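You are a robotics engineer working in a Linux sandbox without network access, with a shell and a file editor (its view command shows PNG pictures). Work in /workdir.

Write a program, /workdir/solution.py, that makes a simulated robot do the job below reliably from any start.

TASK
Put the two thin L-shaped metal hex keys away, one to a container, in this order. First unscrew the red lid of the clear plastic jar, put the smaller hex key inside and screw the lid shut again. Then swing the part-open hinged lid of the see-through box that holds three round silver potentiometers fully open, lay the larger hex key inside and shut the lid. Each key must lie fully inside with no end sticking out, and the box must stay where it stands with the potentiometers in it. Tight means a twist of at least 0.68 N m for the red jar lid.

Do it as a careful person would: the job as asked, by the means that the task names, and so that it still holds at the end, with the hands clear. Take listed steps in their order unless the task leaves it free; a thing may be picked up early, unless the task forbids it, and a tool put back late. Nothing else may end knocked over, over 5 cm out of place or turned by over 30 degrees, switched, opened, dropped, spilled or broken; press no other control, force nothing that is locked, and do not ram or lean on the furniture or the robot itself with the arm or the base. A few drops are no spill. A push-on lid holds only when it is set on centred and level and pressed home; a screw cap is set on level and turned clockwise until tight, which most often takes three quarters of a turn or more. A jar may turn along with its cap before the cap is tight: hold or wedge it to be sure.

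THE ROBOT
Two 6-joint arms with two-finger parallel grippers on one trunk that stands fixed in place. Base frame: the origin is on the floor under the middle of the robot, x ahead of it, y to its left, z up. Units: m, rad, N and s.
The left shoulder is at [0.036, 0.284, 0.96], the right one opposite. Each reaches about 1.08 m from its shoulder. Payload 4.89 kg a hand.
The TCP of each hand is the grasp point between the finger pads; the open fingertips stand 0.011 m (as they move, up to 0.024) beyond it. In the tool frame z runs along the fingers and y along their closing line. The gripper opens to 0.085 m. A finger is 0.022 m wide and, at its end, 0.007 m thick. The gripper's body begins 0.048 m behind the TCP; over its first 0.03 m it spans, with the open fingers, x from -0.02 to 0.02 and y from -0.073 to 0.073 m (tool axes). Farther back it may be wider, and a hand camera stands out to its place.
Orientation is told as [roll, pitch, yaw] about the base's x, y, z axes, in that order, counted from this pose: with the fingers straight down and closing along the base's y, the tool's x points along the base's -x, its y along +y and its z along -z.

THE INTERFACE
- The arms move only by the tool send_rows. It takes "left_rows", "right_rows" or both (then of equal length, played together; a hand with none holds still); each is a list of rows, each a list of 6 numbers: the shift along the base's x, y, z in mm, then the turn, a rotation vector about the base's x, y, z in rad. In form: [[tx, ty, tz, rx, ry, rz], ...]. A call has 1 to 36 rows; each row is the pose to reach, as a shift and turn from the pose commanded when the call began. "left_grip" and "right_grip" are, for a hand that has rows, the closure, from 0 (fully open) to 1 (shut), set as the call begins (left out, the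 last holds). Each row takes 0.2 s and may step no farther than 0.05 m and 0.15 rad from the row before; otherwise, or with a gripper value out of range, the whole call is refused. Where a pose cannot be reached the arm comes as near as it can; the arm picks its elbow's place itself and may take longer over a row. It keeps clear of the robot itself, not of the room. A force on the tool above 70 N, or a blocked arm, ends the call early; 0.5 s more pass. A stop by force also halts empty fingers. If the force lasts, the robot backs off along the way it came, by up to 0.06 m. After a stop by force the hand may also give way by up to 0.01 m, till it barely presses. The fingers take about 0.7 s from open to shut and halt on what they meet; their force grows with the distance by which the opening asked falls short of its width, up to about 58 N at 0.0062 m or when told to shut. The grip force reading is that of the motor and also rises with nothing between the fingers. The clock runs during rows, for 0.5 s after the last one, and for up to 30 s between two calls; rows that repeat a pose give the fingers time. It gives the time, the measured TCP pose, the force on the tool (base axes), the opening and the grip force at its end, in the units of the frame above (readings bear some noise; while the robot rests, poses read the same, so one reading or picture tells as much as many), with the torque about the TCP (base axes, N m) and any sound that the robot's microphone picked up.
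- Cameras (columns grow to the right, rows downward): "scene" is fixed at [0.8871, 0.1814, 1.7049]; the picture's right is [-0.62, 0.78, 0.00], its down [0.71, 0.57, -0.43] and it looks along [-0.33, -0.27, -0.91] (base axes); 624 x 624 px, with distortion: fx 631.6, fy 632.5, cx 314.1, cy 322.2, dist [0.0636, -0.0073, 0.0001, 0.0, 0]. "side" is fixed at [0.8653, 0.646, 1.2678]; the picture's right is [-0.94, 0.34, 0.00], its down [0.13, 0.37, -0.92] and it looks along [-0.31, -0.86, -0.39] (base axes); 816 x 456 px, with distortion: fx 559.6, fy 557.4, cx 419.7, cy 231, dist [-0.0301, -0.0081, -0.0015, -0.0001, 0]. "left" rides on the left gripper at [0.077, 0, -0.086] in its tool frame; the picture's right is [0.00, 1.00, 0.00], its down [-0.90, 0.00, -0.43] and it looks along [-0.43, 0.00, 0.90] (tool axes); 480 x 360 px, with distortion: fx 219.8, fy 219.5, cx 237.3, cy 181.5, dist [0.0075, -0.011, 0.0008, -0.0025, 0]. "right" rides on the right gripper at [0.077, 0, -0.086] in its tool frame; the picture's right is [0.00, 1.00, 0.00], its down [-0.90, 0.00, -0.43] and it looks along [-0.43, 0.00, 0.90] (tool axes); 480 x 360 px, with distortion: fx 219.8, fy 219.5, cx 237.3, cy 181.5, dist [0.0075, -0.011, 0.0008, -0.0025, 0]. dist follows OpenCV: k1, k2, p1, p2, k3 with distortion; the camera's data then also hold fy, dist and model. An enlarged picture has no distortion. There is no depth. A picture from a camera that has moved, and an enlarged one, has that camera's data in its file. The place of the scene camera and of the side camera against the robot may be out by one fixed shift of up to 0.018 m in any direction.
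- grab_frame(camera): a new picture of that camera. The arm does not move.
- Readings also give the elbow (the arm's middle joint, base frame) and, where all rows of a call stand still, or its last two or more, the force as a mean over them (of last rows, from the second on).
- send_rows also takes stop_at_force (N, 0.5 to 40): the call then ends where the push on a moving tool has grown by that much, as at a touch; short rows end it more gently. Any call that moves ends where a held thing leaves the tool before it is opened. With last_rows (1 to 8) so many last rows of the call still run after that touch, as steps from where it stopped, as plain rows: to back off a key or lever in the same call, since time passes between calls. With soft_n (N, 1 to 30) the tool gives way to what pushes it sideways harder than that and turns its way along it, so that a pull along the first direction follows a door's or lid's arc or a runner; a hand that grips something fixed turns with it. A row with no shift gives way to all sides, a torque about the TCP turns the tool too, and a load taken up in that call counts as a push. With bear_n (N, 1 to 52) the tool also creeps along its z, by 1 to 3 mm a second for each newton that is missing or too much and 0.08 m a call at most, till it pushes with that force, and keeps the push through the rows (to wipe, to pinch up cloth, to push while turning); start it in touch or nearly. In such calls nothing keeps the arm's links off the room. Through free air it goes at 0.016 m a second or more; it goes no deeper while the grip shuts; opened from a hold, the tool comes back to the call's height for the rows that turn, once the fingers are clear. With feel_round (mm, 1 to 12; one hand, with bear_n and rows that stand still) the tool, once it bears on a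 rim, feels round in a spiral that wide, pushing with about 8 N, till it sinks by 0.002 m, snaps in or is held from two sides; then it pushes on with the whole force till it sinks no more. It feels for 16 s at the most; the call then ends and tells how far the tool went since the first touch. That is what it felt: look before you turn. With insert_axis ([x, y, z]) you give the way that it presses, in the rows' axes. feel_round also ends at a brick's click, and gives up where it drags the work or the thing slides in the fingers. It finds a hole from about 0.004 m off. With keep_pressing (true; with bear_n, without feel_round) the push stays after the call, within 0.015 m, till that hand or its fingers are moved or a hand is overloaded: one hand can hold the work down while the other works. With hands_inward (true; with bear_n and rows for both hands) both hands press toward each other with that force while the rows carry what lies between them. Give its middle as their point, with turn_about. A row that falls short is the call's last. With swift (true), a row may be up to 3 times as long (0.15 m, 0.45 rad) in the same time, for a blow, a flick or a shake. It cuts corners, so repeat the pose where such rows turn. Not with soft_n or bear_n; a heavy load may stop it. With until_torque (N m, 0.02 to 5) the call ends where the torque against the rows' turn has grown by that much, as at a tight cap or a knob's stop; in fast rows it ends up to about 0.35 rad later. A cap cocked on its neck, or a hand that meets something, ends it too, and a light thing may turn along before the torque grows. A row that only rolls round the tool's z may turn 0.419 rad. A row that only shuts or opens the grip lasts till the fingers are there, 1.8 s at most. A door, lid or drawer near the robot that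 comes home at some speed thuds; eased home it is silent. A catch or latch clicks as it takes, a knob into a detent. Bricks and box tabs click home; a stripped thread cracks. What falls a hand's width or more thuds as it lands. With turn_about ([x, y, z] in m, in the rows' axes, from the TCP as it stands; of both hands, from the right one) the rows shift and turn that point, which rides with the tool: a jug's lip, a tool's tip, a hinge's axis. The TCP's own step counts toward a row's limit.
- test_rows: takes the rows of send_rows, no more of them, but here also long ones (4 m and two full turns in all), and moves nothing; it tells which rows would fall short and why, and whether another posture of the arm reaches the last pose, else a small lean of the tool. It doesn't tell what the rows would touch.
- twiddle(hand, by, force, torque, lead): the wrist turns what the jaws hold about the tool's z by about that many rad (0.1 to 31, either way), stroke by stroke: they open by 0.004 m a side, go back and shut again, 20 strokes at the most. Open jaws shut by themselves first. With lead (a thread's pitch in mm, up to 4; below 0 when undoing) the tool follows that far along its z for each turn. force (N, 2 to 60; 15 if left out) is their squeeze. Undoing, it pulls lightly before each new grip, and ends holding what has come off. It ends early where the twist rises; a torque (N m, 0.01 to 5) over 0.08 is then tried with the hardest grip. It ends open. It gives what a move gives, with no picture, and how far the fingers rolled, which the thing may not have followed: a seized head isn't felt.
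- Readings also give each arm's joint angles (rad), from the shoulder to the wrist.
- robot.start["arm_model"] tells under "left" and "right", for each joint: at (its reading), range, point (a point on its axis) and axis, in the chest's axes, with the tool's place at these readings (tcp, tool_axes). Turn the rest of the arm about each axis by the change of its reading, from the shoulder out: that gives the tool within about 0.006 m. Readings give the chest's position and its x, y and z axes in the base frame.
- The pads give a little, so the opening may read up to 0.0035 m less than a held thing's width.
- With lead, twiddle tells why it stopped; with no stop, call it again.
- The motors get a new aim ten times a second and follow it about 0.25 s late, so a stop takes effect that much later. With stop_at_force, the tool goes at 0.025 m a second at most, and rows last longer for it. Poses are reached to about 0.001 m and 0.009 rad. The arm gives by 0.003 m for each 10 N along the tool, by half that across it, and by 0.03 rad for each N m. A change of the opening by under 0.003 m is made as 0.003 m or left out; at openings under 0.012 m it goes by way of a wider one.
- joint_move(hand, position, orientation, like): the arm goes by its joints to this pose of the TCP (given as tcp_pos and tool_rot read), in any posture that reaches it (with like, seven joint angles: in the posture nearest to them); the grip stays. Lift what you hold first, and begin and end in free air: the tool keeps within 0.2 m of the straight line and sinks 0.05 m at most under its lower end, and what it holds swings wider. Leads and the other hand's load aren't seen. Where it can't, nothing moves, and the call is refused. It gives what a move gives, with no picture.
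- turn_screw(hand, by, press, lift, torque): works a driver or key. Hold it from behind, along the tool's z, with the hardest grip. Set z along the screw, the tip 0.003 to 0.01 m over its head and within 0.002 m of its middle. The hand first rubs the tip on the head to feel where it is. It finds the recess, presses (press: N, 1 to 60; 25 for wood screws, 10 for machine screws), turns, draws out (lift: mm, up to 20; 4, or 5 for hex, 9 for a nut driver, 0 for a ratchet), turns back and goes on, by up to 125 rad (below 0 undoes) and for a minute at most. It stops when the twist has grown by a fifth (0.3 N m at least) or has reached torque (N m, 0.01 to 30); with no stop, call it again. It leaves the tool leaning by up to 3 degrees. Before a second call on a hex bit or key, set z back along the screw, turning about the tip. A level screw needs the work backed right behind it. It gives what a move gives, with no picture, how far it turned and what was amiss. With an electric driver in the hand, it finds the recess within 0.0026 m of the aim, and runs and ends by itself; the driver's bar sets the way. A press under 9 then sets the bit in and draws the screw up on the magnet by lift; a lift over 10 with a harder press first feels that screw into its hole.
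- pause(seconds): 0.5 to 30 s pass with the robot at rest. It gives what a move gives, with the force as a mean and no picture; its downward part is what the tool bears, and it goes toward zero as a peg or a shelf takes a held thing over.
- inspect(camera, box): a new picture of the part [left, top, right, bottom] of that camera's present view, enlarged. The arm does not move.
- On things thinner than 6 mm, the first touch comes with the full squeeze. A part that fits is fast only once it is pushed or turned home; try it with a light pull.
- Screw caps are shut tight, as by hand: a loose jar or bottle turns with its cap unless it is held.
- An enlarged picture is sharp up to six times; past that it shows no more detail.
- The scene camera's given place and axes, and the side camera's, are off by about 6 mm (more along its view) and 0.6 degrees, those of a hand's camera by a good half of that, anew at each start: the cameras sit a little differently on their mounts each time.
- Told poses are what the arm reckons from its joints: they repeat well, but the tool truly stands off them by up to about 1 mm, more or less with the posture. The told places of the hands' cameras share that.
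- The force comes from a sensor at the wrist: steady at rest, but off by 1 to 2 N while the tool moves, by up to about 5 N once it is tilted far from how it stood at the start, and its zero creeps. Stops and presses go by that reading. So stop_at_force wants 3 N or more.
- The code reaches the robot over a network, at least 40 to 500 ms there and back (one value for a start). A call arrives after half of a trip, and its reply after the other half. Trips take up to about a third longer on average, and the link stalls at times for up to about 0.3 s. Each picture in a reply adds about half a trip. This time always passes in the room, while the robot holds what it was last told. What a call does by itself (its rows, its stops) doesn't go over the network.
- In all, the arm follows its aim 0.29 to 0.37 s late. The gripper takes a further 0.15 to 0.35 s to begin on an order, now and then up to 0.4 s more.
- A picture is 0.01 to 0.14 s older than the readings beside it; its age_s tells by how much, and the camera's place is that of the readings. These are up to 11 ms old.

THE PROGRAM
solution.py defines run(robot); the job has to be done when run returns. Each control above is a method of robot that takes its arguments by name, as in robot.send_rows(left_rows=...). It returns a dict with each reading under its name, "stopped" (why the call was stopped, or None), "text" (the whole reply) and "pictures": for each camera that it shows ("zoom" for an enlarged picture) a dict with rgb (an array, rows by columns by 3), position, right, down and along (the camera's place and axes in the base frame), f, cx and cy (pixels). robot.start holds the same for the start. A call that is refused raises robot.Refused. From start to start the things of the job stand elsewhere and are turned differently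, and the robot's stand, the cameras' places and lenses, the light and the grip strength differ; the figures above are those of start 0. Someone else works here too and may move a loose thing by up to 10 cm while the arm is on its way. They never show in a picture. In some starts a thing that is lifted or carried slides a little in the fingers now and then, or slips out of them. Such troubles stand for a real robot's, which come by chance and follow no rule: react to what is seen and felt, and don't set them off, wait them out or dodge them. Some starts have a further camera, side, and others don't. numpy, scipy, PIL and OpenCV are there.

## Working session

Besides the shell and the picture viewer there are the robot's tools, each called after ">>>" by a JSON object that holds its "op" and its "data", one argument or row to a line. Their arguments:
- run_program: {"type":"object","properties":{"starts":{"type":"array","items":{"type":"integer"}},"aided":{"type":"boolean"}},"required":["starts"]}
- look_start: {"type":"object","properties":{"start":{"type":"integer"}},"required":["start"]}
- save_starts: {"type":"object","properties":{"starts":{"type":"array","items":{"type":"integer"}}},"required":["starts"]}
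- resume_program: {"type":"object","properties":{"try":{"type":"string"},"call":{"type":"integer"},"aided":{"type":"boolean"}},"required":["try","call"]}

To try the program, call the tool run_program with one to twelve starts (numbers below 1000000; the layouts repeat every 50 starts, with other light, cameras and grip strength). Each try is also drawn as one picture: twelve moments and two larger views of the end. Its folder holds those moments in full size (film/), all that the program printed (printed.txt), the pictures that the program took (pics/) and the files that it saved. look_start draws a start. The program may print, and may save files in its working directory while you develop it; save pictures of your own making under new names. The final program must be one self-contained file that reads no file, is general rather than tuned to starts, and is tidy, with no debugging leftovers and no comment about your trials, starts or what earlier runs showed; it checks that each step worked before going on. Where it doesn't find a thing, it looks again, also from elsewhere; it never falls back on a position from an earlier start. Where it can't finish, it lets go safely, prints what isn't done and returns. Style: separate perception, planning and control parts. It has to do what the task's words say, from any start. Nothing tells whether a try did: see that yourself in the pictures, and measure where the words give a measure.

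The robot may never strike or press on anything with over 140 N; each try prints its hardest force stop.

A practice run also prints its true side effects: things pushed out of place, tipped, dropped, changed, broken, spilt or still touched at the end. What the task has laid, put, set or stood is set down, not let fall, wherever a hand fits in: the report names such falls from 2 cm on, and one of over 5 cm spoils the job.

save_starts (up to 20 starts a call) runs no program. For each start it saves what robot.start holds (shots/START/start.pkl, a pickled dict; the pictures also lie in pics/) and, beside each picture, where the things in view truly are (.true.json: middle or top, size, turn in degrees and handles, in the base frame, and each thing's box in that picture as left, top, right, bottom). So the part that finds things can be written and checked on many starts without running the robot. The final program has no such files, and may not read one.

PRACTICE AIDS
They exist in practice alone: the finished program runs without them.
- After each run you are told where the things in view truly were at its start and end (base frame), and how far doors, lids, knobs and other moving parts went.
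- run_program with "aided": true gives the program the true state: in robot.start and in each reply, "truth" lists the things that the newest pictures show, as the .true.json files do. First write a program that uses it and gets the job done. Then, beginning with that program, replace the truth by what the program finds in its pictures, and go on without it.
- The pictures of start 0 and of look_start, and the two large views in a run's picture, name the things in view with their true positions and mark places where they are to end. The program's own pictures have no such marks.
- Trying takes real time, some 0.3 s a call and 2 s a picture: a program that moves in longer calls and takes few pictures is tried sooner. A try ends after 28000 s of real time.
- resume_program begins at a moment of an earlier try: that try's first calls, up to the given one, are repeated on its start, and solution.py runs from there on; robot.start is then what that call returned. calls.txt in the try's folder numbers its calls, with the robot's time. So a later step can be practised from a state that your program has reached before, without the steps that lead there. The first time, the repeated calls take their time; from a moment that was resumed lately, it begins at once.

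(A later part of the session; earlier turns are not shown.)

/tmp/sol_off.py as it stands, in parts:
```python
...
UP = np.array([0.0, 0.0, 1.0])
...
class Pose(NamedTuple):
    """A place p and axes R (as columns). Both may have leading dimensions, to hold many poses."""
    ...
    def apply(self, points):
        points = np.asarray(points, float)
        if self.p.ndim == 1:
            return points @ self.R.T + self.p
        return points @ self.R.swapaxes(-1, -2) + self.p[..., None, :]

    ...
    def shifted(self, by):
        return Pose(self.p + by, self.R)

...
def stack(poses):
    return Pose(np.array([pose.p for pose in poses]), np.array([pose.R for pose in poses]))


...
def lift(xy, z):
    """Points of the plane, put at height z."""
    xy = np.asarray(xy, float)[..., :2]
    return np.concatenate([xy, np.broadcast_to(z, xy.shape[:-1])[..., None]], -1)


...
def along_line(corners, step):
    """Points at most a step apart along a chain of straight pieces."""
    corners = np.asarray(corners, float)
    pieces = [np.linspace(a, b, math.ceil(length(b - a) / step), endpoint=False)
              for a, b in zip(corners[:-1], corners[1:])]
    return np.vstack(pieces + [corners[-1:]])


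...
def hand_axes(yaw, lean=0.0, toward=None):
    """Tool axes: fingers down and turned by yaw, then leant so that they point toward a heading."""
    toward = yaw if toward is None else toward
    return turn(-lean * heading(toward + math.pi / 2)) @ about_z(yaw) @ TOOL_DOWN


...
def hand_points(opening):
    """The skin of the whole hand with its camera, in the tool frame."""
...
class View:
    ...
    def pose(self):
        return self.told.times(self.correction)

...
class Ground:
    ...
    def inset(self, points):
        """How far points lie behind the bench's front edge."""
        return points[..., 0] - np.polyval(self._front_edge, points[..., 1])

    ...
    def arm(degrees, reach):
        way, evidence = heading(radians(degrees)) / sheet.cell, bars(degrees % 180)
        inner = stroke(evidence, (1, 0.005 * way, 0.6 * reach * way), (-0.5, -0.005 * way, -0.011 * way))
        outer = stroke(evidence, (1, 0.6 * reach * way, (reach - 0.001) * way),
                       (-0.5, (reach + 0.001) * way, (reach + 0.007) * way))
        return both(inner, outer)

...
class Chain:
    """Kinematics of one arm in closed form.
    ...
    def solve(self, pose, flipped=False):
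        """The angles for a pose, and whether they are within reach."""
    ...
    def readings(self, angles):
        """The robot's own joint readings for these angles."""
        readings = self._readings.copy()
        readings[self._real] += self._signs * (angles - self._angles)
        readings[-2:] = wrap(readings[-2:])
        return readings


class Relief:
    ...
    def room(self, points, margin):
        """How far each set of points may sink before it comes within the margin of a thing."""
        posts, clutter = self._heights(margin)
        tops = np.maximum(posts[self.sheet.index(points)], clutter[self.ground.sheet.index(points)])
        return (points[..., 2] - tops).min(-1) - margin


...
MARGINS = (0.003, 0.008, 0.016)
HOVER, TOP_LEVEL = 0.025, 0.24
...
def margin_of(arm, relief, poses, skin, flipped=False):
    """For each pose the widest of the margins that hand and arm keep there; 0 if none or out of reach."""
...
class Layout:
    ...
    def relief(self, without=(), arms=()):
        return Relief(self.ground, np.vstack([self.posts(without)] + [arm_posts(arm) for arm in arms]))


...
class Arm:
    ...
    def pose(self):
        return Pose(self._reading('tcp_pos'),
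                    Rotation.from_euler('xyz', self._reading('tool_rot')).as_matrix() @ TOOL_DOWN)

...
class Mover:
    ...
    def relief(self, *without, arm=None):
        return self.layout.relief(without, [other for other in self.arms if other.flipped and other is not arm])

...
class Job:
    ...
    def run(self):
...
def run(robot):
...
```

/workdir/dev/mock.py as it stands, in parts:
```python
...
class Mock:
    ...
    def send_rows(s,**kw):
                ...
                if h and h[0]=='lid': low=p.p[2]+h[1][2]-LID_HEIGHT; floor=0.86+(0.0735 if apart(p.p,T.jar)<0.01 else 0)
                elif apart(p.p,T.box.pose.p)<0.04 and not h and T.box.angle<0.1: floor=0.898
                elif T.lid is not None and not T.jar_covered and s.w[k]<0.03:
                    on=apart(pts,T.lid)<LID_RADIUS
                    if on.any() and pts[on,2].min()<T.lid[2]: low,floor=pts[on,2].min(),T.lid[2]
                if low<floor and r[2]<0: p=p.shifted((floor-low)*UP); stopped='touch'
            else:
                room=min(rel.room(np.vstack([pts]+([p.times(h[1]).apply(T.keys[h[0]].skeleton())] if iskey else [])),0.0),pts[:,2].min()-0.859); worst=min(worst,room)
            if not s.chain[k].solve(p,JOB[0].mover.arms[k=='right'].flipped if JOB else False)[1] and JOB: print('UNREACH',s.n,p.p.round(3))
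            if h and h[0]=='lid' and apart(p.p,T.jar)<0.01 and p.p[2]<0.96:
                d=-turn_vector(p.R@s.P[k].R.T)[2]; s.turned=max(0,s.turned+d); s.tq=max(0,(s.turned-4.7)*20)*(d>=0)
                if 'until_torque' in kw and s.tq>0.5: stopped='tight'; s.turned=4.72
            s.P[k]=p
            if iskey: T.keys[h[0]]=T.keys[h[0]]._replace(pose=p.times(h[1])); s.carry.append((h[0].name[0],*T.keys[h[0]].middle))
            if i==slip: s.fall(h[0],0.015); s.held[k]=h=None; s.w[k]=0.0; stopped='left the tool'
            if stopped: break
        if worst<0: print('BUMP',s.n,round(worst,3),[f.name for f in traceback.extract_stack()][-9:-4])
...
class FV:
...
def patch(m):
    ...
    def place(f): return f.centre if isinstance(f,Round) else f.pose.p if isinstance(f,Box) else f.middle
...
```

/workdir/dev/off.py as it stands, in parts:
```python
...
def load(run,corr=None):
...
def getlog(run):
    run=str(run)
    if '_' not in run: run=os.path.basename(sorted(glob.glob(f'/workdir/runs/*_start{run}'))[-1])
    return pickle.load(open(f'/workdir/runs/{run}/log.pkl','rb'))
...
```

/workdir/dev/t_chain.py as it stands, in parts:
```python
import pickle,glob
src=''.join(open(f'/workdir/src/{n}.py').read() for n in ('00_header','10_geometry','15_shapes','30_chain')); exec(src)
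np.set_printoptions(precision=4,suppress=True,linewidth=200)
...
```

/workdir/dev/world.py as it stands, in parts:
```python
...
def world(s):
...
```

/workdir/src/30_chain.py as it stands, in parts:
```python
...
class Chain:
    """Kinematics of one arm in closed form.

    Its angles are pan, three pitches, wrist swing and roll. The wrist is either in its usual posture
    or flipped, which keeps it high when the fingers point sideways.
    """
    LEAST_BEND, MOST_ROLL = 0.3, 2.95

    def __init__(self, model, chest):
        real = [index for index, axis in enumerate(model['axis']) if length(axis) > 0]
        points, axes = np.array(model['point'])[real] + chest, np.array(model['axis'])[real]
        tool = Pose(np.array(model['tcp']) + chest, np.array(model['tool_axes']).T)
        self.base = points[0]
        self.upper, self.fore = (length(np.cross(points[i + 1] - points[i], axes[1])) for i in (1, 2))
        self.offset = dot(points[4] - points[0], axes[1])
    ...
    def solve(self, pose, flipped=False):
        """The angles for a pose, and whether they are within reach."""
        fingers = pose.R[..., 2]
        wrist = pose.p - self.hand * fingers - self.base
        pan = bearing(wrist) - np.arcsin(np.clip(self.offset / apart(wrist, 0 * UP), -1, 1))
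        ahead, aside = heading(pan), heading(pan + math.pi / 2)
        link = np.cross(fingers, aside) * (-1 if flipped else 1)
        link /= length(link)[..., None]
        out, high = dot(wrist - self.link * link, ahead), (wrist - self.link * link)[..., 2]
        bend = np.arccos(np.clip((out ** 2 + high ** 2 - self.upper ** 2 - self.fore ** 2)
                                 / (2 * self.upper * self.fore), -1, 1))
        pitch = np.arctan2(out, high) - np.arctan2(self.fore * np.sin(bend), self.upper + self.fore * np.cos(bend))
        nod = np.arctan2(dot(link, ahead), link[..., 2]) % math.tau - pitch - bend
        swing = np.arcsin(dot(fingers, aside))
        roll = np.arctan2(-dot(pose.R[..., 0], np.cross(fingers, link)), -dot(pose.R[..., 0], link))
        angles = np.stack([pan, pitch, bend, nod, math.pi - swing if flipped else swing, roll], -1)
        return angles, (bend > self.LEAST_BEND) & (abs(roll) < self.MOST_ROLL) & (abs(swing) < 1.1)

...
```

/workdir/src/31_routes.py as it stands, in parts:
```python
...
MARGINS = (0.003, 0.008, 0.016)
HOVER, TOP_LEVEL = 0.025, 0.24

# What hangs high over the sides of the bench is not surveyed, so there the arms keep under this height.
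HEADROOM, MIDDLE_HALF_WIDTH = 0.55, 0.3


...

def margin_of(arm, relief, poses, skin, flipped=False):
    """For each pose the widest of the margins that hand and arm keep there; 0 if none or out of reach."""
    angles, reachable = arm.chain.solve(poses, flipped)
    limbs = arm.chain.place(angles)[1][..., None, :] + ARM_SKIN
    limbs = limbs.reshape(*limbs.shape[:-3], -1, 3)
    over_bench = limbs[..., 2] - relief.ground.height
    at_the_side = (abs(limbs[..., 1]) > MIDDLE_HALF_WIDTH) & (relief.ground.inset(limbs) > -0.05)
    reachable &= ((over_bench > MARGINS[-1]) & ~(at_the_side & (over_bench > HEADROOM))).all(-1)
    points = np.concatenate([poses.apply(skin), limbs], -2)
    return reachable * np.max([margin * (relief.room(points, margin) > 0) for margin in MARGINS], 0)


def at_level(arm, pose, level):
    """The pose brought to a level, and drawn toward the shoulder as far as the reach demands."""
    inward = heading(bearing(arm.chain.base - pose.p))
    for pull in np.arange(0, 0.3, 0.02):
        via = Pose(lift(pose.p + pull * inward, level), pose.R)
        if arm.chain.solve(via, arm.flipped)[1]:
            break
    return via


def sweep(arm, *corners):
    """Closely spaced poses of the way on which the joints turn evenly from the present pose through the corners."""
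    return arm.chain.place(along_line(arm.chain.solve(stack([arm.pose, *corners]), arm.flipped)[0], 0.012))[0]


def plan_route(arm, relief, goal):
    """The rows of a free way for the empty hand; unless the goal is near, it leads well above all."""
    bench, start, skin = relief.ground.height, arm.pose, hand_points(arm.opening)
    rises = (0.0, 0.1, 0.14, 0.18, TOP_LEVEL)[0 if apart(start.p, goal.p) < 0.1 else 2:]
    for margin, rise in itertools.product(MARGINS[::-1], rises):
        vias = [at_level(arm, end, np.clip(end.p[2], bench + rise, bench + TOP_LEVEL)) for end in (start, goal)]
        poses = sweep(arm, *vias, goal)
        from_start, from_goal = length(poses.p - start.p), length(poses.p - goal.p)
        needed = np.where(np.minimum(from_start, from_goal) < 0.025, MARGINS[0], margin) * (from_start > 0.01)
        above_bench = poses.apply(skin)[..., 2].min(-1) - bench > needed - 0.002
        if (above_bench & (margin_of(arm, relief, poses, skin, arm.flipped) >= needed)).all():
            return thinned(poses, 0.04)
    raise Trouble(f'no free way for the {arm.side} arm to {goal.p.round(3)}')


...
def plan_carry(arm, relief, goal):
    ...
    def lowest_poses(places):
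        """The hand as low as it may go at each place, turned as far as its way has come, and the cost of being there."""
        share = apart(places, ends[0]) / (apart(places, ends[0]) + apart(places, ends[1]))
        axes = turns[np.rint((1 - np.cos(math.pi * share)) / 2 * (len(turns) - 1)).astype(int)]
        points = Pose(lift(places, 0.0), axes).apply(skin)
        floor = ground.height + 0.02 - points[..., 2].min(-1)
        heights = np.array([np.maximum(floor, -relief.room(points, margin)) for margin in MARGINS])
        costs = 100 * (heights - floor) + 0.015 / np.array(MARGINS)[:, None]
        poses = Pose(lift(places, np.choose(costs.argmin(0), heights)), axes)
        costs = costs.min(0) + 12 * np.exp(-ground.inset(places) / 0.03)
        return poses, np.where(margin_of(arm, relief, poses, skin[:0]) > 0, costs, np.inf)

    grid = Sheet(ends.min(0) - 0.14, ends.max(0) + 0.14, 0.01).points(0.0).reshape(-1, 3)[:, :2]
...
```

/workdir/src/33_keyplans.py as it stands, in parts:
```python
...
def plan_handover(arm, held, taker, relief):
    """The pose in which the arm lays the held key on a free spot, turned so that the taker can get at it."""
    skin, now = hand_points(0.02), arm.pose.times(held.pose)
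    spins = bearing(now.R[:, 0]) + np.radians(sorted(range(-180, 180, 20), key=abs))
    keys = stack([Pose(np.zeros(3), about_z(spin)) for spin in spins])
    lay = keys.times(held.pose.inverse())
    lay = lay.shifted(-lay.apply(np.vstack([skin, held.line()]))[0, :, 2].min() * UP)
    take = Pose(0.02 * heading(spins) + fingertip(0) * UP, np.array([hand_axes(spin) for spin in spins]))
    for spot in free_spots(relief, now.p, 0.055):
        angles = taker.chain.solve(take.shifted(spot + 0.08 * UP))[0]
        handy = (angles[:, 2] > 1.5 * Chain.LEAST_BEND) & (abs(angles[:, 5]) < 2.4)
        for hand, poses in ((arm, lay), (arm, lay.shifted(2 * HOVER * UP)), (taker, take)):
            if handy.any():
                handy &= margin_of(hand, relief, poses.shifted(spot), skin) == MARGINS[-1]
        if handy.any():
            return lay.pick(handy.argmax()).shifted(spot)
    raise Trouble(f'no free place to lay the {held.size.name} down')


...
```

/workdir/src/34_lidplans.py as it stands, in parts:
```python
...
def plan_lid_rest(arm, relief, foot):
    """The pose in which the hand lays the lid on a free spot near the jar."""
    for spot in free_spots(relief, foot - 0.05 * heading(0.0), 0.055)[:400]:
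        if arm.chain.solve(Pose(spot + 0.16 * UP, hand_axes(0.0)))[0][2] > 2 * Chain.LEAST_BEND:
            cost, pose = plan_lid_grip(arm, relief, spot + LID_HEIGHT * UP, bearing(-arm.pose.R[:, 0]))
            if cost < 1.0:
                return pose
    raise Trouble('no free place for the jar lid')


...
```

```bash
cd /workdir && python - <<'E'
def sub(f,a,b,n=1):
    s=open(f'/workdir/src/{f}.py').read(); assert a in s,(f,a); open(f'/workdir/src/{f}.py','w').write(s.replace(a,b,n))
sub('31_routes','''    """Closely spaced poses of the way on which the joints turn evenly from the present pose through the corners."""
    return arm.chain.place(along_line(arm.chain.solve(stack([arm.pose, *corners]), arm.flipped)[0], 0.012))[0]
''','''    """Closely spaced poses from the present one through the corners, as the joints would go but at even heights."""
    corners = stack([arm.pose, *corners])
    way = along_line(np.column_stack([arm.chain.solve(corners, arm.flipped)[0], corners.p[:, 2]]), 0.012)
    places, axes = arm.chain.place(way[:, :-1])[0]
    return Pose(lift(places, way[:, -1]), axes)
''')
E
V=1 python -u dev/mock.py 0 2>&1 | cut -c1-190 | tail -n +19 | grep -v "unscrew\|screw_on\|tighten"
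```

```text
18 right 22 [ 850. -160. 1079.] 20  ['_look_near', '_look_at', '_face', 'go', '_travel', 'follow']
19 right 10 [ 855.   27. 1029.] 20  ['_look_near', '_look_at', '_face', 'go', '_travel', 'follow']
20 right 24 [ 452. -451. 1169.] 20  ['_look_at', '_face', 'go', 'park', '_travel', 'follow']
21 right 3 [ 450. -450. 1200.] 20  ['_look_at', '_face', 'go', 'park', '_travel', 'follow']
22 left 21 [800. 163. 982.] 20  ['_look_near', '_look_at', '_face', 'go', '_travel', 'follow']
23 left 21 [ 450.  450. 1200.] 20  ['_look_at', '_face', 'go', 'park', '_travel', 'follow']
24 right 24 [849. -79. 982.] 20  ['_look_near', '_look_at', '_face', 'go', '_travel', 'follow']
Done: find the things.
25 right 8 [ 850. -160. 1079.] 20  ['_look_near', '_look_at', '_face', 'go', '_travel', 'follow']
26 right 22 [ 450. -450. 1200.] 20  ['hold_jar', 'flip', '_change_posture', 'park', '_travel', 'follow']
28 left 1 [ 663.  -87. 1116.] 85  ['run', 'run', 'achieve', 'open_jar', 'hold_jar', 'set_opening']
29 left 11 [ 757. -137.  917.] 85  ['achieve', 'open_jar', 'hold_jar', 'go', '_travel', 'follow']
holder sees [ 0.  0. 89.]
30 left 2 [ 757. -137.  917.] 85  ['run', 'achieve', 'open_jar', 'hold_jar', 'move', 'follow']
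31 left 15 [ 817. -168.  899.] 85  ['run', 'achieve', 'open_jar', 'hold_jar', 'move', 'follow']
32 left 1 [ 817. -168.  899.] 80  ['run', 'achieve', 'open_jar', 'hold_jar', 'grip_across', 'set_opening']
33 right 22 [ 850. -160. 1079.] 20  ['_look_near', '_look_at', '_face', 'go', '_travel', 'follow']
34 right 1 [ 850. -160. 1079.] 85  ['run', 'run', 'achieve', 'open_jar', 'reach_for_lid', 'set_opening']
35 right 21 [ 820. -170.  984.] 85  ['achieve', 'open_jar', 'reach_for_lid', 'go', '_travel', 'follow']
36 right 7 [ 820. -170.  949.] 85  ['achieve', 'open_jar', 'reach_for_lid', 'come_down', 'move', 'follow']
52 right 6 [ 820. -170.  991.] 73  ['run', 'run', 'achieve', 'open_jar', 'lift_off', 'nudge']
53 right 24 [ 774. -312.  893.] 73  ['open_jar', 'lay_aside', 'lay_down', 'go', '_travel', 'follow']
54 right 1 [ 774. -312.  893.] 73  ['open_jar', 'lay_aside', 'lay_down', 'go', '_travel', 'follow']
55 right 3 [ 774. -312.  885.] 73  ['open_jar', 'lay_aside', 'lay_down', 'set_down', 'move', 'follow']
56 right 9 [ 774. -312.  878.] 73 touch ['open_jar', 'lay_aside', 'lay_down', 'set_down', 'touch_down', 'nudge']
57 right 1 [ 774. -312.  878.] 85  ['achieve', 'open_jar', 'lay_aside', 'lay_down', 'set_down', 'set_opening']
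58 right 5 [ 774. -312.  913.] 85  ['run', 'achieve', 'open_jar', 'lay_aside', 'lay_down', 'nudge']
59 right 20 [ 450. -450. 1200.] 85  ['achieve', 'open_jar', 'unflip', 'park', '_travel', 'follow']
60 left 1 [ 817. -168.  899.] 85  ['run', 'run', 'achieve', 'open_jar', 'unflip', 'set_opening']
61 left 7 [ 757. -137.  917.] 85  ['run', 'achieve', 'open_jar', 'unflip', 'move', 'follow']
62 left 8 [ 654.  -83. 1110.] 85  ['open_jar', 'unflip', '_change_posture', 'leave_by', 'move', 'follow']
64 right 22 [ 850. -160. 1079.] 85  ['_look_near', '_look_at', '_face', 'go', '_travel', 'follow']
Done: open the jar.
65 right 9 [ 833. -303. 1008.] 85  ['_look_near', '_look_at', '_face', 'go', '_travel', 'follow']
66 right 9 [ 850. -160. 1079.] 85  ['_look_near', '_look_at', '_face', 'go', '_travel', 'follow']
67 right 8 [849. -79. 982.] 85  ['_look_near', '_look_at', '_face', 'go', '_travel', 'follow']
68 right 1 [849. -79. 982.] 20  ['run', 'achieve', 'stow_small_key', 'fetch_key', 'pick_up', 'set_opening']
69 right 17 [794. -97. 934.] 20  ['stow_small_key', 'fetch_key', 'pick_up', 'go', '_travel', 'follow']
hover look 0.0 2.47
70 right 5 [794. -97. 909.] 20  ['stow_small_key', 'fetch_key', 'pick_up', 'go', '_travel', 'follow']
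71 right 4 [794. -97. 891.] 20  ['stow_small_key', 'fetch_key', 'pick_up', 'pinch', 'move', 'follow']
72 right 8 [794. -97. 884.] 20 touch ['stow_small_key', 'fetch_key', 'pick_up', 'pinch', 'touch_down', 'nudge']
73 right 2 [794. -97. 885.] 20  ['achieve', 'stow_small_key', 'fetch_key', 'pick_up', 'pinch', 'nudge']
74 right 1 [794. -97. 885.] 3  ['stow_small_key', 'fetch_key', 'pick_up', 'pinch', 'take_key', 'set_opening']
75 right 6 [794. -97. 910.] 3  ['fetch_key', 'pick_up', 'pinch', 'take_key', 'lift_off', 'nudge']
76 right 24 [ 741. -265.  916.] 3  ['achieve', 'stow_small_key', 'lay_down', 'go', '_travel', 'follow']
77 right 11 [ 794. -348.  917.] 3  ['achieve', 'stow_small_key', 'lay_down', 'go', '_travel', 'follow']
78 right 3 [ 794. -348.  909.] 3  ['achieve', 'stow_small_key', 'lay_down', 'set_down', 'move', 'follow']
79 right 9 [ 794. -348.  902.] 3 touch ['achieve', 'stow_small_key', 'lay_down', 'set_down', 'touch_down', 'nudge']
80 right 1 [ 794. -348.  902.] 20  ['run', 'achieve', 'stow_small_key', 'lay_down', 'set_down', 'set_opening']
81 right 5 [ 794. -348.  937.] 20  ['run', 'run', 'achieve', 'stow_small_key', 'lay_down', 'nudge']
82 right 1 [ 794. -348.  937.] 16  ['<module>', 'run', 'run', 'achieve', 'stow_small_key', 'set_opening']
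83 right 12 [ 811. -375.  914.] 16  ['run', 'achieve', 'stow_small_key', 'go', '_travel', 'follow']
84 right 8 [ 802. -361.  895.] 16  ['run', 'achieve', 'stow_small_key', 'take_by_the_end', 'move', 'follow']
85 right 1 [ 802. -361.  895.] 3  ['run', 'achieve', 'stow_small_key', 'take_by_the_end', 'take_key', 'set_opening']
86 right 6 [ 802. -361.  920.] 3  ['achieve', 'stow_small_key', 'take_by_the_end', 'take_key', 'lift_off', 'nudge']
87 right 24 [ 845. -214.  999.] 3  ['run', 'achieve', 'stow_small_key', 'go', '_travel', 'follow']
88 right 8 [ 816. -181. 1001.] 3  ['run', 'achieve', 'stow_small_key', 'go', '_travel', 'follow']
89 right 15 [ 816. -181.  945.] 3  ['run', 'achieve', 'stow_small_key', 'let_in', 'move', 'follow']
90 right 7 [ 820. -170.  928.] 3  ['run', 'achieve', 'stow_small_key', 'let_in', 'move', 'follow']
91 right 1 [ 820. -170.  928.] 9  ['run', 'run', 'achieve', 'stow_small_key', 'let_in', 'set_opening']
92 right 10 [ 816. -181. 1011.] 9  ['run', 'achieve', 'stow_small_key', 'let_in', 'move', 'follow']
93 right 18 [ 850. -160. 1079.] 9  ['small_key_is_stowed', 'key_is_in', 'shows_something_new', 'go', '_travel', 'follow']
94 right 1 [ 850. -160. 1079.] 85  ['run', 'achieve', 'small_key_is_stowed', 'key_is_in', 'shows_something_new', 'set_opening']
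changed 400
Done: put the small key into the jar.
95 right 22 [ 450. -450. 1200.] 85  ['hold_jar', 'flip', '_change_posture', 'park', '_travel', 'follow']
97 left 1 [ 663.  -87. 1116.] 85  ['run', 'run', 'achieve', 'shut_jar', 'hold_jar', 'set_opening']
98 left 11 [ 757. -137.  917.] 85  ['achieve', 'shut_jar', 'hold_jar', 'go', '_travel', 'follow']
holder sees [ 0.  0. 69.]
99 left 2 [ 757. -137.  917.] 85  ['run', 'achieve', 'shut_jar', 'hold_jar', 'move', 'follow']
100 left 15 [ 817. -168.  899.] 85  ['run', 'achieve', 'shut_jar', 'hold_jar', 'move', 'follow']
101 left 1 [ 817. -168.  899.] 80  ['run', 'achieve', 'shut_jar', 'hold_jar', 'grip_across', 'set_opening']
102 right 22 [ 850. -160. 1079.] 85  ['_look_near', '_look_at', '_face', 'go', '_travel', 'follow']
103 right 9 [ 833. -303. 1008.] 85  ['_look_near', '_look_at', '_face', 'go', '_travel', 'follow']
104 right 1 [ 833. -303. 1008.] 85  ['run', 'run', 'achieve', 'shut_jar', 'reach_for_lid', 'set_opening']
105 right 9 [ 774. -312.  913.] 85  ['achieve', 'shut_jar', 'reach_for_lid', 'go', '_travel', 'follow']
106 right 7 [ 774. -312.  878.] 85  ['achieve', 'shut_jar', 'reach_for_lid', 'come_down', 'move', 'follow']
107 right 1 [ 774. -312.  878.] 73  ['run', 'run', 'achieve', 'shut_jar', 'grip_across', 'set_opening']
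108 right 6 [ 774. -312.  903.] 73  ['run', 'run', 'achieve', 'shut_jar', 'lift_off', 'nudge']
109 right 24 [ 820. -170.  976.] 73  ['run', 'achieve', 'shut_jar', 'go', '_travel', 'follow']
110 right 17 [ 820. -170.  952.] 73 touch ['run', 'achieve', 'shut_jar', 'seat_lid', 'touch_down', 'nudge']
bound in stroke 2
127 right 1 [ 820. -170.  950.] 85  ['<module>', 'run', 'run', 'achieve', 'shut_jar', 'set_opening']
128 right 5 [ 820. -170.  990.] 85  ['<module>', 'run', 'run', 'achieve', 'shut_jar', 'nudge']
129 right 21 [ 450. -450. 1200.] 85  ['achieve', 'shut_jar', 'unflip', 'park', '_travel', 'follow']
130 left 1 [ 817. -168.  899.] 85  ['run', 'run', 'achieve', 'shut_jar', 'unflip', 'set_opening']
131 left 7 [ 757. -137.  917.] 85  ['run', 'achieve', 'shut_jar', 'unflip', 'move', 'follow']
132 left 8 [ 654.  -83. 1110.] 85  ['shut_jar', 'unflip', '_change_posture', 'leave_by', 'move', 'follow']
134 right 22 [ 850. -160. 1079.] 85  ['_look_near', '_look_at', '_face', 'go', '_travel', 'follow']
Done: screw the jar shut.
135 right 10 [ 829.   12. 1032.] 85  ['_look_near', '_look_at', '_face', 'go', '_travel', 'follow']
flap 49.7
136 left 1 [ 450.  450. 1200.] 0  ['run', 'achieve', 'open_box', 'pf', 'push_flap', 'set_opening']
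137 right 24 [ 450. -450. 1200.] 85  ['pf', 'push_flap', 'go', 'park', '_travel', 'follow']
138 right 1 [ 450. -450. 1200.] 85  ['pf', 'push_flap', 'go', 'park', '_travel', 'follow']
139 left 24 [743.  30. 947.] 0  ['open_box', 'pf', 'push_flap', 'go', '_travel', 'follow']
140 left 1 [743.  30. 947.] 0  ['open_box', 'pf', 'push_flap', 'go', '_travel', 'follow']
141 left 24 [833.  30. 965.] 0  ['run', 'achieve', 'open_box', 'pf', 'push_flap', 'follow']
142 left 3 [815.  30. 980.] 0  ['run', 'achieve', 'open_box', 'pf', 'push_flap', 'follow']
143 left 13 [ 848.   16. 1030.] 0  ['_look_near', '_look_at', '_face', 'go', '_travel', 'follow']
flap 120.0
Done: open the box.
144 left 9 [800. 163. 982.] 0  ['_look_near', '_look_at', '_face', 'go', '_travel', 'follow']
145 left 1 [800. 163. 982.] 20  ['run', 'achieve', 'stow_large_key', 'fetch_key', 'pick_up', 'set_opening']
146 left 19 [748. 182. 934.] 20  ['stow_large_key', 'fetch_key', 'pick_up', 'go', '_travel', 'follow']
hover look 0.0 1.96
147 left 5 [748. 182. 909.] 20  ['stow_large_key', 'fetch_key', 'pick_up', 'go', '_travel', 'follow']
148 left 4 [748. 182. 891.] 20  ['stow_large_key', 'fetch_key', 'pick_up', 'pinch', 'move', 'follow']
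149 left 8 [748. 182. 884.] 20 touch ['stow_large_key', 'fetch_key', 'pick_up', 'pinch', 'touch_down', 'nudge']
150 left 2 [748. 182. 885.] 20  ['achieve', 'stow_large_key', 'fetch_key', 'pick_up', 'pinch', 'nudge']
151 left 1 [748. 182. 885.] 4  ['stow_large_key', 'fetch_key', 'pick_up', 'pinch', 'take_key', 'set_opening']
152 left 6 [748. 182. 910.] 4  ['fetch_key', 'pick_up', 'pinch', 'take_key', 'lift_off', 'nudge']
153 left 24 [747.  54. 904.] 4  ['run', 'achieve', 'stow_large_key', 'go', '_travel', 'follow']
154 left 14 [807.  23. 932.] 4  ['run', 'achieve', 'stow_large_key', 'go', '_travel', 'follow']
155 left 5 [807.  23. 918.] 4  ['run', 'achieve', 'stow_large_key', 'let_in', 'move', 'follow']
156 left 1 [807.  23. 918.] 10  ['run', 'run', 'achieve', 'stow_large_key', 'let_in', 'set_opening']
157 left 4 [807.  23. 942.] 10  ['run', 'achieve', 'stow_large_key', 'let_in', 'move', 'follow']
158 left 16 [ 848.   16. 1030.] 10  ['large_key_is_stowed', 'key_is_in', 'shows_something_new', 'go', '_travel', 'follow']
159 left 1 [ 848.   16. 1030.] 0  ['run', 'achieve', 'large_key_is_stowed', 'key_is_in', 'shows_something_new', 'set_opening']
changed 400
Done: lay the large key into the box.
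flap 120.0
160 left 1 [ 848.   16. 1030.] 0  ['run', 'achieve', 'shut_box', 'pf', 'push_flap', 'set_opening']
161 left 9 [901.  30. 999.] 0  ['shut_box', 'pf', 'push_flap', 'go', '_travel', 'follow']
162 left 24 [807.  30. 953.] 0  ['run', 'achieve', 'shut_box', 'pf', 'push_flap', 'follow']
163 left 5 [799.  30. 934.] 0  ['run', 'achieve', 'shut_box', 'pf', 'push_flap', 'follow']
164 left 11 [799.  30. 924.] 0 touch ['run', 'run', 'achieve', 'shut_box', 'touch_down', 'nudge']
pressed at 0.038000000000000034
165 left 5 [799.  30. 964.] 0  ['<module>', 'run', 'run', 'achieve', 'shut_box', 'nudge']
166 left 9 [ 848.   16. 1030.] 0  ['_look_near', '_look_at', '_face', 'go', '_travel', 'follow']
flap 0.0
Done: shut the box.
167 left 24 [ 450.  450. 1200.] 0  ['run', 'run', 'achieve', 'park', '_travel', 'follow']
168 left 1 [ 450.  450. 1200.] 0  ['run', 'run', 'achieve', 'park', '_travel', 'follow']
Done: draw the hands back.
0 169 calls 38 pics 1513 rows 9s 2  
```

```bash
cd /workdir && export OMP_NUM_THREADS=1 OPENBLAS_NUM_THREADS=1; (python -u dev/mock.py $(seq 0 24) > /tmp/ma.txt 2>&1 &  sleep 3; python -u dev/mock.py $(seq 25 49) > /tmp/mb.txt 2>&1; wait); cat /tmp/ma.txt /tmp/mb.txt | cut -c1-420
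```

```text
0 169 calls 38 pics 1513 rows 9s 2  
1 348 calls 91 pics 2682 rows 37s 1  ['Trouble with "lay the large key into the box": no free way for the right hand and its load to [ 0.857 -0.027  ', 'Trouble with "lay the large key into the box": no free way for the right hand and its load to [ 0.857 -0.027  ', 'Trouble with "lay the large key into the box": no free way for the right hand and its load to [ 0.857 -0.027  ', 'Trouble with "lay the large key into th
2 165 calls 38 pics 1415 rows 9s 2  ['UNREACH 82 [ 0.865 -0.334  0.917]']
3 169 calls 38 pics 1500 rows 9s 2  
4 174 calls 38 pics 1659 rows 9s 2  
5 191 calls 41 pics 1842 rows 10s 2  
6 169 calls 38 pics 1532 rows 8s 2  
7 164 calls 38 pics 1419 rows 8s 2  
8 191 calls 41 pics 1693 rows 10s 2  
9 171 calls 38 pics 1529 rows 9s 2  
10 171 calls 38 pics 1561 rows 9s 2  ['UNREACH 159 [0.859 0.034 0.948]', 'UNREACH 159 [0.859 0.034 0.948]']
11 169 calls 38 pics 1541 rows 9s 2  
12 170 calls 38 pics 1554 rows 9s 2  
13 372 calls 91 pics 2914 rows 37s 1  ['Trouble with "lay the large key into the box": no free way for the left hand and its load to [0.857 0.027 0.93', 'Trouble with "lay the large key into the box": no free way for the left hand and its load to [0.857 0.027 0.93', 'Trouble with "lay the large key into the box": no free way for the left hand and its load to [0.857 0.027 0.93', 'Trouble with "lay the large key into t
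14 366 calls 91 pics 2688 rows 34s 1  ['Trouble with "lay the large key into the box": no free way for the right hand and its load to [ 0.857 -0.027  ', 'Trouble with "lay the large key into the box": no free way for the right hand and its load to [ 0.857 -0.027  ', 'Trouble with "lay the large key into the box": no free way for the right hand and its load to [ 0.857 -0.027  ', 'Trouble with "lay the large key into t
15 191 calls 41 pics 1796 rows 9s 2  ['UNREACH 77 [0.89  0.085 0.91 ]', 'UNREACH 77 [0.89  0.085 0.91 ]']
16 170 calls 38 pics 1508 rows 8s 2  
17 170 calls 38 pics 1522 rows 8s 2  
18 170 calls 38 pics 1513 rows 8s 2  
19 171 calls 38 pics 1580 rows 8s 2  
20 167 calls 38 pics 1506 rows 8s 2  
21 164 calls 38 pics 1380 rows 9s 2  
22 368 calls 94 pics 2602 rows 39s 1  ['Trouble with "lay the large key into the box": no free way for the left hand and its load to [0.857 0.027 0.93', 'Trouble with "lay the large key into the box": no free way for the left hand and its load to [0.857 0.027 0.93', 'Trouble with "lay the large key into the box": no free way for the left hand and its load to [0.857 0.027 0.93', 'Trouble with "lay the large key into t
23 169 calls 38 pics 1512 rows 9s 2  
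24 348 calls 91 pics 2628 rows 36s 1  ['Trouble with "lay the large key into the box": no free way for the left hand and its load to [0.857 0.027 0.93', 'Trouble with "lay the large key into the box": no free way for the left hand and its load to [0.857 0.027 0.93', 'Trouble with "lay the large key into the box": no free way for the left hand and its load to [0.857 0.027 0.93', 'Trouble with "lay the large key into t
25 168 calls 38 pics 1535 rows 9s 2  
26 167 calls 38 pics 1516 rows 9s 2  
27 185 calls 41 pics 1710 rows 10s 2  
28 348 calls 91 pics 2678 rows 37s 1  ['Trouble with "lay the large key into the box": no free way for the left hand and its load to [0.857 0.027 0.93', 'Trouble with "lay the large key into the box": no free way for the left hand and its load to [0.857 0.027 0.93', 'Trouble with "lay the large key into the box": no free way for the left hand and its load to [0.857 0.027 0.93', 'Trouble with "lay the large key into t
29 172 calls 38 pics 1553 rows 8s 2  
30 171 calls 38 pics 1527 rows 8s 2  
31 167 calls 38 pics 1439 rows 8s 2  
32 169 calls 38 pics 1557 rows 8s 2  
33 170 calls 38 pics 1491 rows 9s 2  
34 166 calls 38 pics 1498 rows 9s 2  
35 172 calls 38 pics 1560 rows 9s 2  
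36 170 calls 38 pics 1509 rows 9s 2  
37 170 calls 38 pics 1511 rows 9s 2  
38 166 calls 38 pics 1436 rows 8s 2  
39 186 calls 41 pics 1677 rows 10s 2  
40 167 calls 38 pics 1492 rows 9s 2  
41 171 calls 38 pics 1590 rows 9s 2  
42 167 calls 38 pics 1508 rows 9s 2  ['UNREACH 90 [ 0.868 -0.108  1.011]', 'UNREACH 90 [ 0.868 -0.108  1.011]']
43 165 calls 38 pics 1498 rows 8s 2  ['UNREACH 86 [ 0.811 -0.264  0.913]']
44 167 calls 38 pics 1542 rows 8s 2  
45 167 calls 38 pics 1515 rows 9s 2  
46 186 calls 41 pics 1641 rows 9s 2  
47 173 calls 38 pics 1603 rows 8s 2  
48 170 calls 38 pics 1516 rows 8s 2  
49 166 calls 38 pics 1468 rows 8s 2  
```

```bash
cd /workdir && cat > /tmp/t3.py <<'E'
import sys
__name__='x'
exec(open('/workdir/dev/mock.py').read())
PC=plan_carry
def plan_carry(arm,relief,goal):
    try: return PC(arm,relief,goal)
    except Trouble:
        builtins.print('start',arm.pose.p,arm.chain.solve(arm.pose)[0],'goal',goal.p,arm.chain.solve(goal)[0], np.degrees(np.arccos(-goal.R[2,2])))
        skin=np.vstack([hand_points(arm.opening),arm.load.points]); builtins.print([relief.room(goal.apply(skin),m) for m in MARGINS],[arm.chain.solve(goal.shifted(z*UP))[0][2] for z in(0.01,0.02,0.03)])
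        raise SystemExit
print=lambda *a:None
for n in (13,1,22):
    m=Mock(n); patch(m)
    try: run(m)
    except SystemExit: pass
E
python /tmp/t3.py
```

```text
start [0.782  0.215  0.9098] [-0.0973  0.6901  1.2339 -0.3532  0.     -2.279 ] goal [0.8568 0.0271 0.9325] [-0.3069  1.1535  0.3084  0.1089  0.      1.2639] 0.0
[np.float64(0.013114886385404815), np.float64(0.0041148782791731245), np.float64(-0.0048850830970170595)] [np.float64(0.26143050541378254), np.float64(0.20124289585857968), np.float64(0.1075982803790834)]
start [0.7399 0.0042 0.9098] [ 0.3896  0.8196  1.0041 -0.2529  0.      2.7632] goal [ 0.8568 -0.0269  0.9325] [0.3067 1.1544 0.3072 0.1092 0.     1.8775] 0.0
[np.float64(0.01611487827917313), np.float64(0.0041148782791731245), np.float64(-0.0048850830970170595)] [np.float64(0.26011304661513035), np.float64(0.19959751769487413), np.float64(0.10461935089176232)]
start [0.8876 0.167  0.9098] [-0.141   1.028   0.6131 -0.0703  0.     -0.2981] goal [0.8568 0.0271 0.9325] [-0.3065  1.1536  0.3088  0.1084  0.      1.2643] 0.0
[np.float64(0.013114886385404815), np.float64(0.0041148782791731245), np.float64(-0.0048850830970170595)] [np.float64(0.26193831763578734), np.float64(0.20196487299224467), np.float64(0.10905790137698457)]
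```

```bash
cd /workdir && cat > /tmp/t3.py <<'E'
exec(open('/workdir/dev/world.py').read())
rig,T=world(0); m=rig.readings['arm_model']['right']; print(np.array(m['range']).T, m['at'])
for run in sorted(os.listdir('runs')):
    if run<'012': continue
    try: log=getlog(run)
    except Exception as e: continue
    if isinstance(log,tuple): log=log[0]
    o=[]
    for side in('left','right'):
        A=np.array([e['state'][side+'_joint angles'] for e in log]); 
        i=np.argsort(A[:,3])[0]; o.append((A[i,3].round(2),log[i]['call'],abs(A[:,6]).max().round(2)))
    print(run,[tuple(map(float,x)) for x in o])
print(rig.arms['right'].chain.solve(rig.arms['right'].pose)[0], rig.readings['right_joint angles'])
E
python /tmp/t3.py
```

```text
[[-2.9671 -1.6581  0.      0.0349 -1.1519 -2.9671 -3.0543]
 [ 2.9671  1.9548  0.      2.8623  4.7648  2.9671  3.0543]] [0.06912, 0.10036, 0.0, 1.41075, 1.51041, 1.57027, 0.06981]
012_start10 [(0.35, 23.0, 1.65), (0.56, 39.0, 1.8)]
012_start11 [(0.76, 20.0, 1.66), (0.48, 39.0, 1.79)]
012_start15 [(0.38, 27.0, 1.65), (0.85, 40.0, 1.8)]
012_start17 [(0.37, 29.0, 1.66), (0.32, 41.0, 1.8)]
012_start22 [(0.42, 23.0, 1.66), (0.66, 40.0, 1.79)]
012_start25 [(0.76, 20.0, 1.66), (0.46, 39.0, 1.8)]
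012_start26 [(0.47, 23.0, 1.65), (0.59, 40.0, 1.8)]
012_start36 [(0.52, 23.0, 1.65), (0.66, 36.0, 1.8)]
012_start43 [(0.7, 24.0, 1.65), (0.58, 40.0, 1.8)]
012_start47 [(0.36, 29.0, 1.65), (0.31, 41.0, 1.79)]
012_start48 [(0.37, 27.0, 1.66), (0.28, 41.0, 1.8)]
012_start8 [(0.52, 23.0, 1.65), (0.31, 40.0, 1.8)]
013_start20 [(0.52, 42.0, 2.84), (0.8, 60.0, 2.87)]
013_start27 [(0.35, 40.0, 2.84), (0.8, 62.0, 2.87)]
013_start3 [(0.39, 48.0, 2.84), (0.8, 60.0, 2.87)]
013_start33 [(0.32, 40.0, 2.85), (0.8, 60.0, 2.87)]
013_start42 [(0.4, 40.0, 2.84), (0.8, 62.0, 2.87)]
013_start45 [(0.55, 24.0, 2.85), (0.8, 49.0, 2.87)]
014_start0 [(1.08, 9.0, 2.49), (1.25, 20.0, 2.64)]
015_start0 [(0.42, 43.0, 2.49), (0.3, 36.0, 2.64)]
016_start0 [(0.46, 44.0, 2.5), (0.38, 36.0, 2.64)]
017_start0 [(0.46, 41.0, 2.49), (0.42, 93.0, 2.63)]
018_start1 [(0.33, 206.0, 2.49), (0.31, 106.0, 2.9)]
018_start10 [(0.51, 54.0, 2.49), (0.35, 97.0, 2.64)]
018_start2 [(0.55, 9.0, 2.49), (0.32, 36.0, 2.64)]
018_start3 [(0.49, 137.0, 2.49), (0.31, 36.0, 2.64)]
018_start4 [(0.39, 120.0, 2.49), (0.3, 154.0, 2.64)]
018_start5 [(0.54, 9.0, 2.5), (0.39, 40.0, 2.64)]
018_start6 [(0.54, 9.0, 2.5), (0.35, 168.0, 2.73)]
018_start7 [(0.53, 9.0, 2.49), (0.37, 43.0, 2.93)]
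018_start8 [(0.34, 39.0, 2.5), (0.35, 114.0, 2.64)]
018_start9 [(0.54, 9.0, 2.5), (0.31, 36.0, 2.64)]
019_start1 [(0.54, 9.0, 2.49), (0.36, 189.0, 2.63)]
019_start7 [(0.53, 9.0, 2.49), (0.37, 35.0, 2.98)]
020_start4 [(0.45, 237.0, 2.49), (0.36, 104.0, 2.78)]
020_start7 [(0.53, 9.0, 2.49), (0.37, 52.0, 2.94)]
021_start4 [(1.4, 0.0, 0.42), (1.51, 0.0, 0.43)]
[0.0691 0.0994 1.4114 0.06   0.     0.0711] [0.07, 0.099, 0.0, 1.41, 1.51, 1.571, 0.07]
```

```bash
cd /workdir && grep -n "LEAST_BEND\|MOST_ROLL\|solve(.*\[1\]" src/*.py && python - <<'E'
def sub(f,a,b,n=1):
    s=open(f'/workdir/src/{f}.py').read(); assert a in s,(f,a); open(f'/workdir/src/{f}.py','w').write(s.replace(a,b,n))
sub('30_chain','LEAST_BEND, MOST_ROLL = 0.3, 2.95','LEAST_BEND, MOST_SWING, MOST_ROLL = 0.17, 1.25, 3.03')
sub('30_chain','"""The angles for a pose, and whether they are within reach."""','"""The angles for a pose, and how far they stay within their limits."""')
sub('30_chain','return angles, (bend > self.LEAST_BEND) & (abs(roll) < self.MOST_ROLL) & (abs(swing) < 1.1)',
 'return angles, np.min([bend - self.LEAST_BEND, self.MOST_SWING - abs(swing), self.MOST_ROLL - abs(roll)], 0)')
sub('31_routes','HOVER, TOP_LEVEL = 0.025, 0.24\n','''HOVER, TOP_LEVEL = 0.025, 0.24

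# Where a hand is to work its joints keep this far from their limits; on the way there they may use it up.
RESERVE = 0.13
''')
sub('31_routes','def margin_of(arm, relief, poses, skin, flipped=False):','def margin_of(arm, relief, poses, skin, flipped=False, reserve=RESERVE):')
sub('31_routes','angles, reachable = arm.chain.solve(poses, flipped)','angles, slack = arm.chain.solve(poses, flipped)')
sub('31_routes','    reachable &= ((over_bench','    reachable = (slack > reserve) & ((over_bench')
sub('31_routes','if arm.chain.solve(via, arm.flipped)[1]:','if arm.chain.solve(via, arm.flipped)[1] > RESERVE:')
sub('31_routes','margin_of(arm, relief, poses, skin, arm.flipped) >= needed','margin_of(arm, relief, poses, skin, arm.flipped, 0.0) >= needed')
sub('31_routes','''        costs = 100 * (heights - floor) + 0.015 / np.array(MARGINS)[:, None]
        poses = Pose(lift(places, np.choose(costs.argmin(0), heights)), axes)
        costs = costs.min(0) + 12 * np.exp(-ground.inset(places) / 0.03)
        return poses, np.where(margin_of(arm, relief, poses, skin[:0]) > 0, costs, np.inf)
''','''        free = [margin_of(arm, relief, Pose(lift(places, z), axes), skin[:0], reserve=0.0) > 0 for z in heights]
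        costs = np.where(free, 100 * (heights - floor) + 0.015 / np.array(MARGINS)[:, None], np.inf)
        return (Pose(lift(places, np.choose(costs.argmin(0), heights)), axes),
                costs.min(0) + 12 * np.exp(-ground.inset(places) / 0.03))
''')
sub('33_keyplans','(angles[:, 2] > 1.5 * Chain.LEAST_BEND)','(angles[:, 2] > 0.45)')
sub('34_lidplans',"if arm.chain.solve(Pose(spot + 0.16 * UP, hand_axes(0.0)))[0][2] > 2 * Chain.LEAST_BEND:","if arm.chain.solve(Pose(spot + 0.16 * UP, hand_axes(0.0)))[0][2] > 0.6:")
s=open('/workdir/dev/mock.py').read().replace("if not s.chain[k].solve(p,JOB[0].mover.arms[k=='right'].flipped if JOB else False)[1] and JOB","if s.chain[k].solve(p,JOB[0].mover.arms[k=='right'].flipped if JOB else False)[1]<-0.02 and JOB"); open('/workdir/dev/mock.py','w').write(s)
E
export OMP_NUM_THREADS=1 OPENBLAS_NUM_THREADS=1; (SLIP=0.3 python -u dev/mock.py $(seq 0 24) > /tmp/ma.txt 2>&1 &  sleep 3; SLIP=0.3 python -u dev/mock.py $(seq 25 49) > /tmp/mb.txt 2>&1; wait); cat /tmp/ma.txt /tmp/mb.txt | grep -v " 2  $" | cut -c1-420
```

```text
src/30_chain.py:11:    LEAST_BEND, MOST_ROLL = 0.3, 2.95
src/30_chain.py:41:        return angles, (bend > self.LEAST_BEND) & (abs(roll) < self.MOST_ROLL) & (abs(swing) < 1.1)
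src/31_routes.py:42:    return arm.chain.place(arm.chain.solve(arm.pose, arm.flipped)[0])[1]
src/31_routes.py:73:        if arm.chain.solve(via, arm.flipped)[1]:
src/33_keyplans.py:73:        handy = (angles[:, 2] > 1.5 * Chain.LEAST_BEND) & (abs(angles[:, 5]) < 2.4)
src/34_lidplans.py:57:        if arm.chain.solve(Pose(spot + 0.16 * UP, hand_axes(0.0)))[0][2] > 2 * Chain.LEAST_BEND:
```

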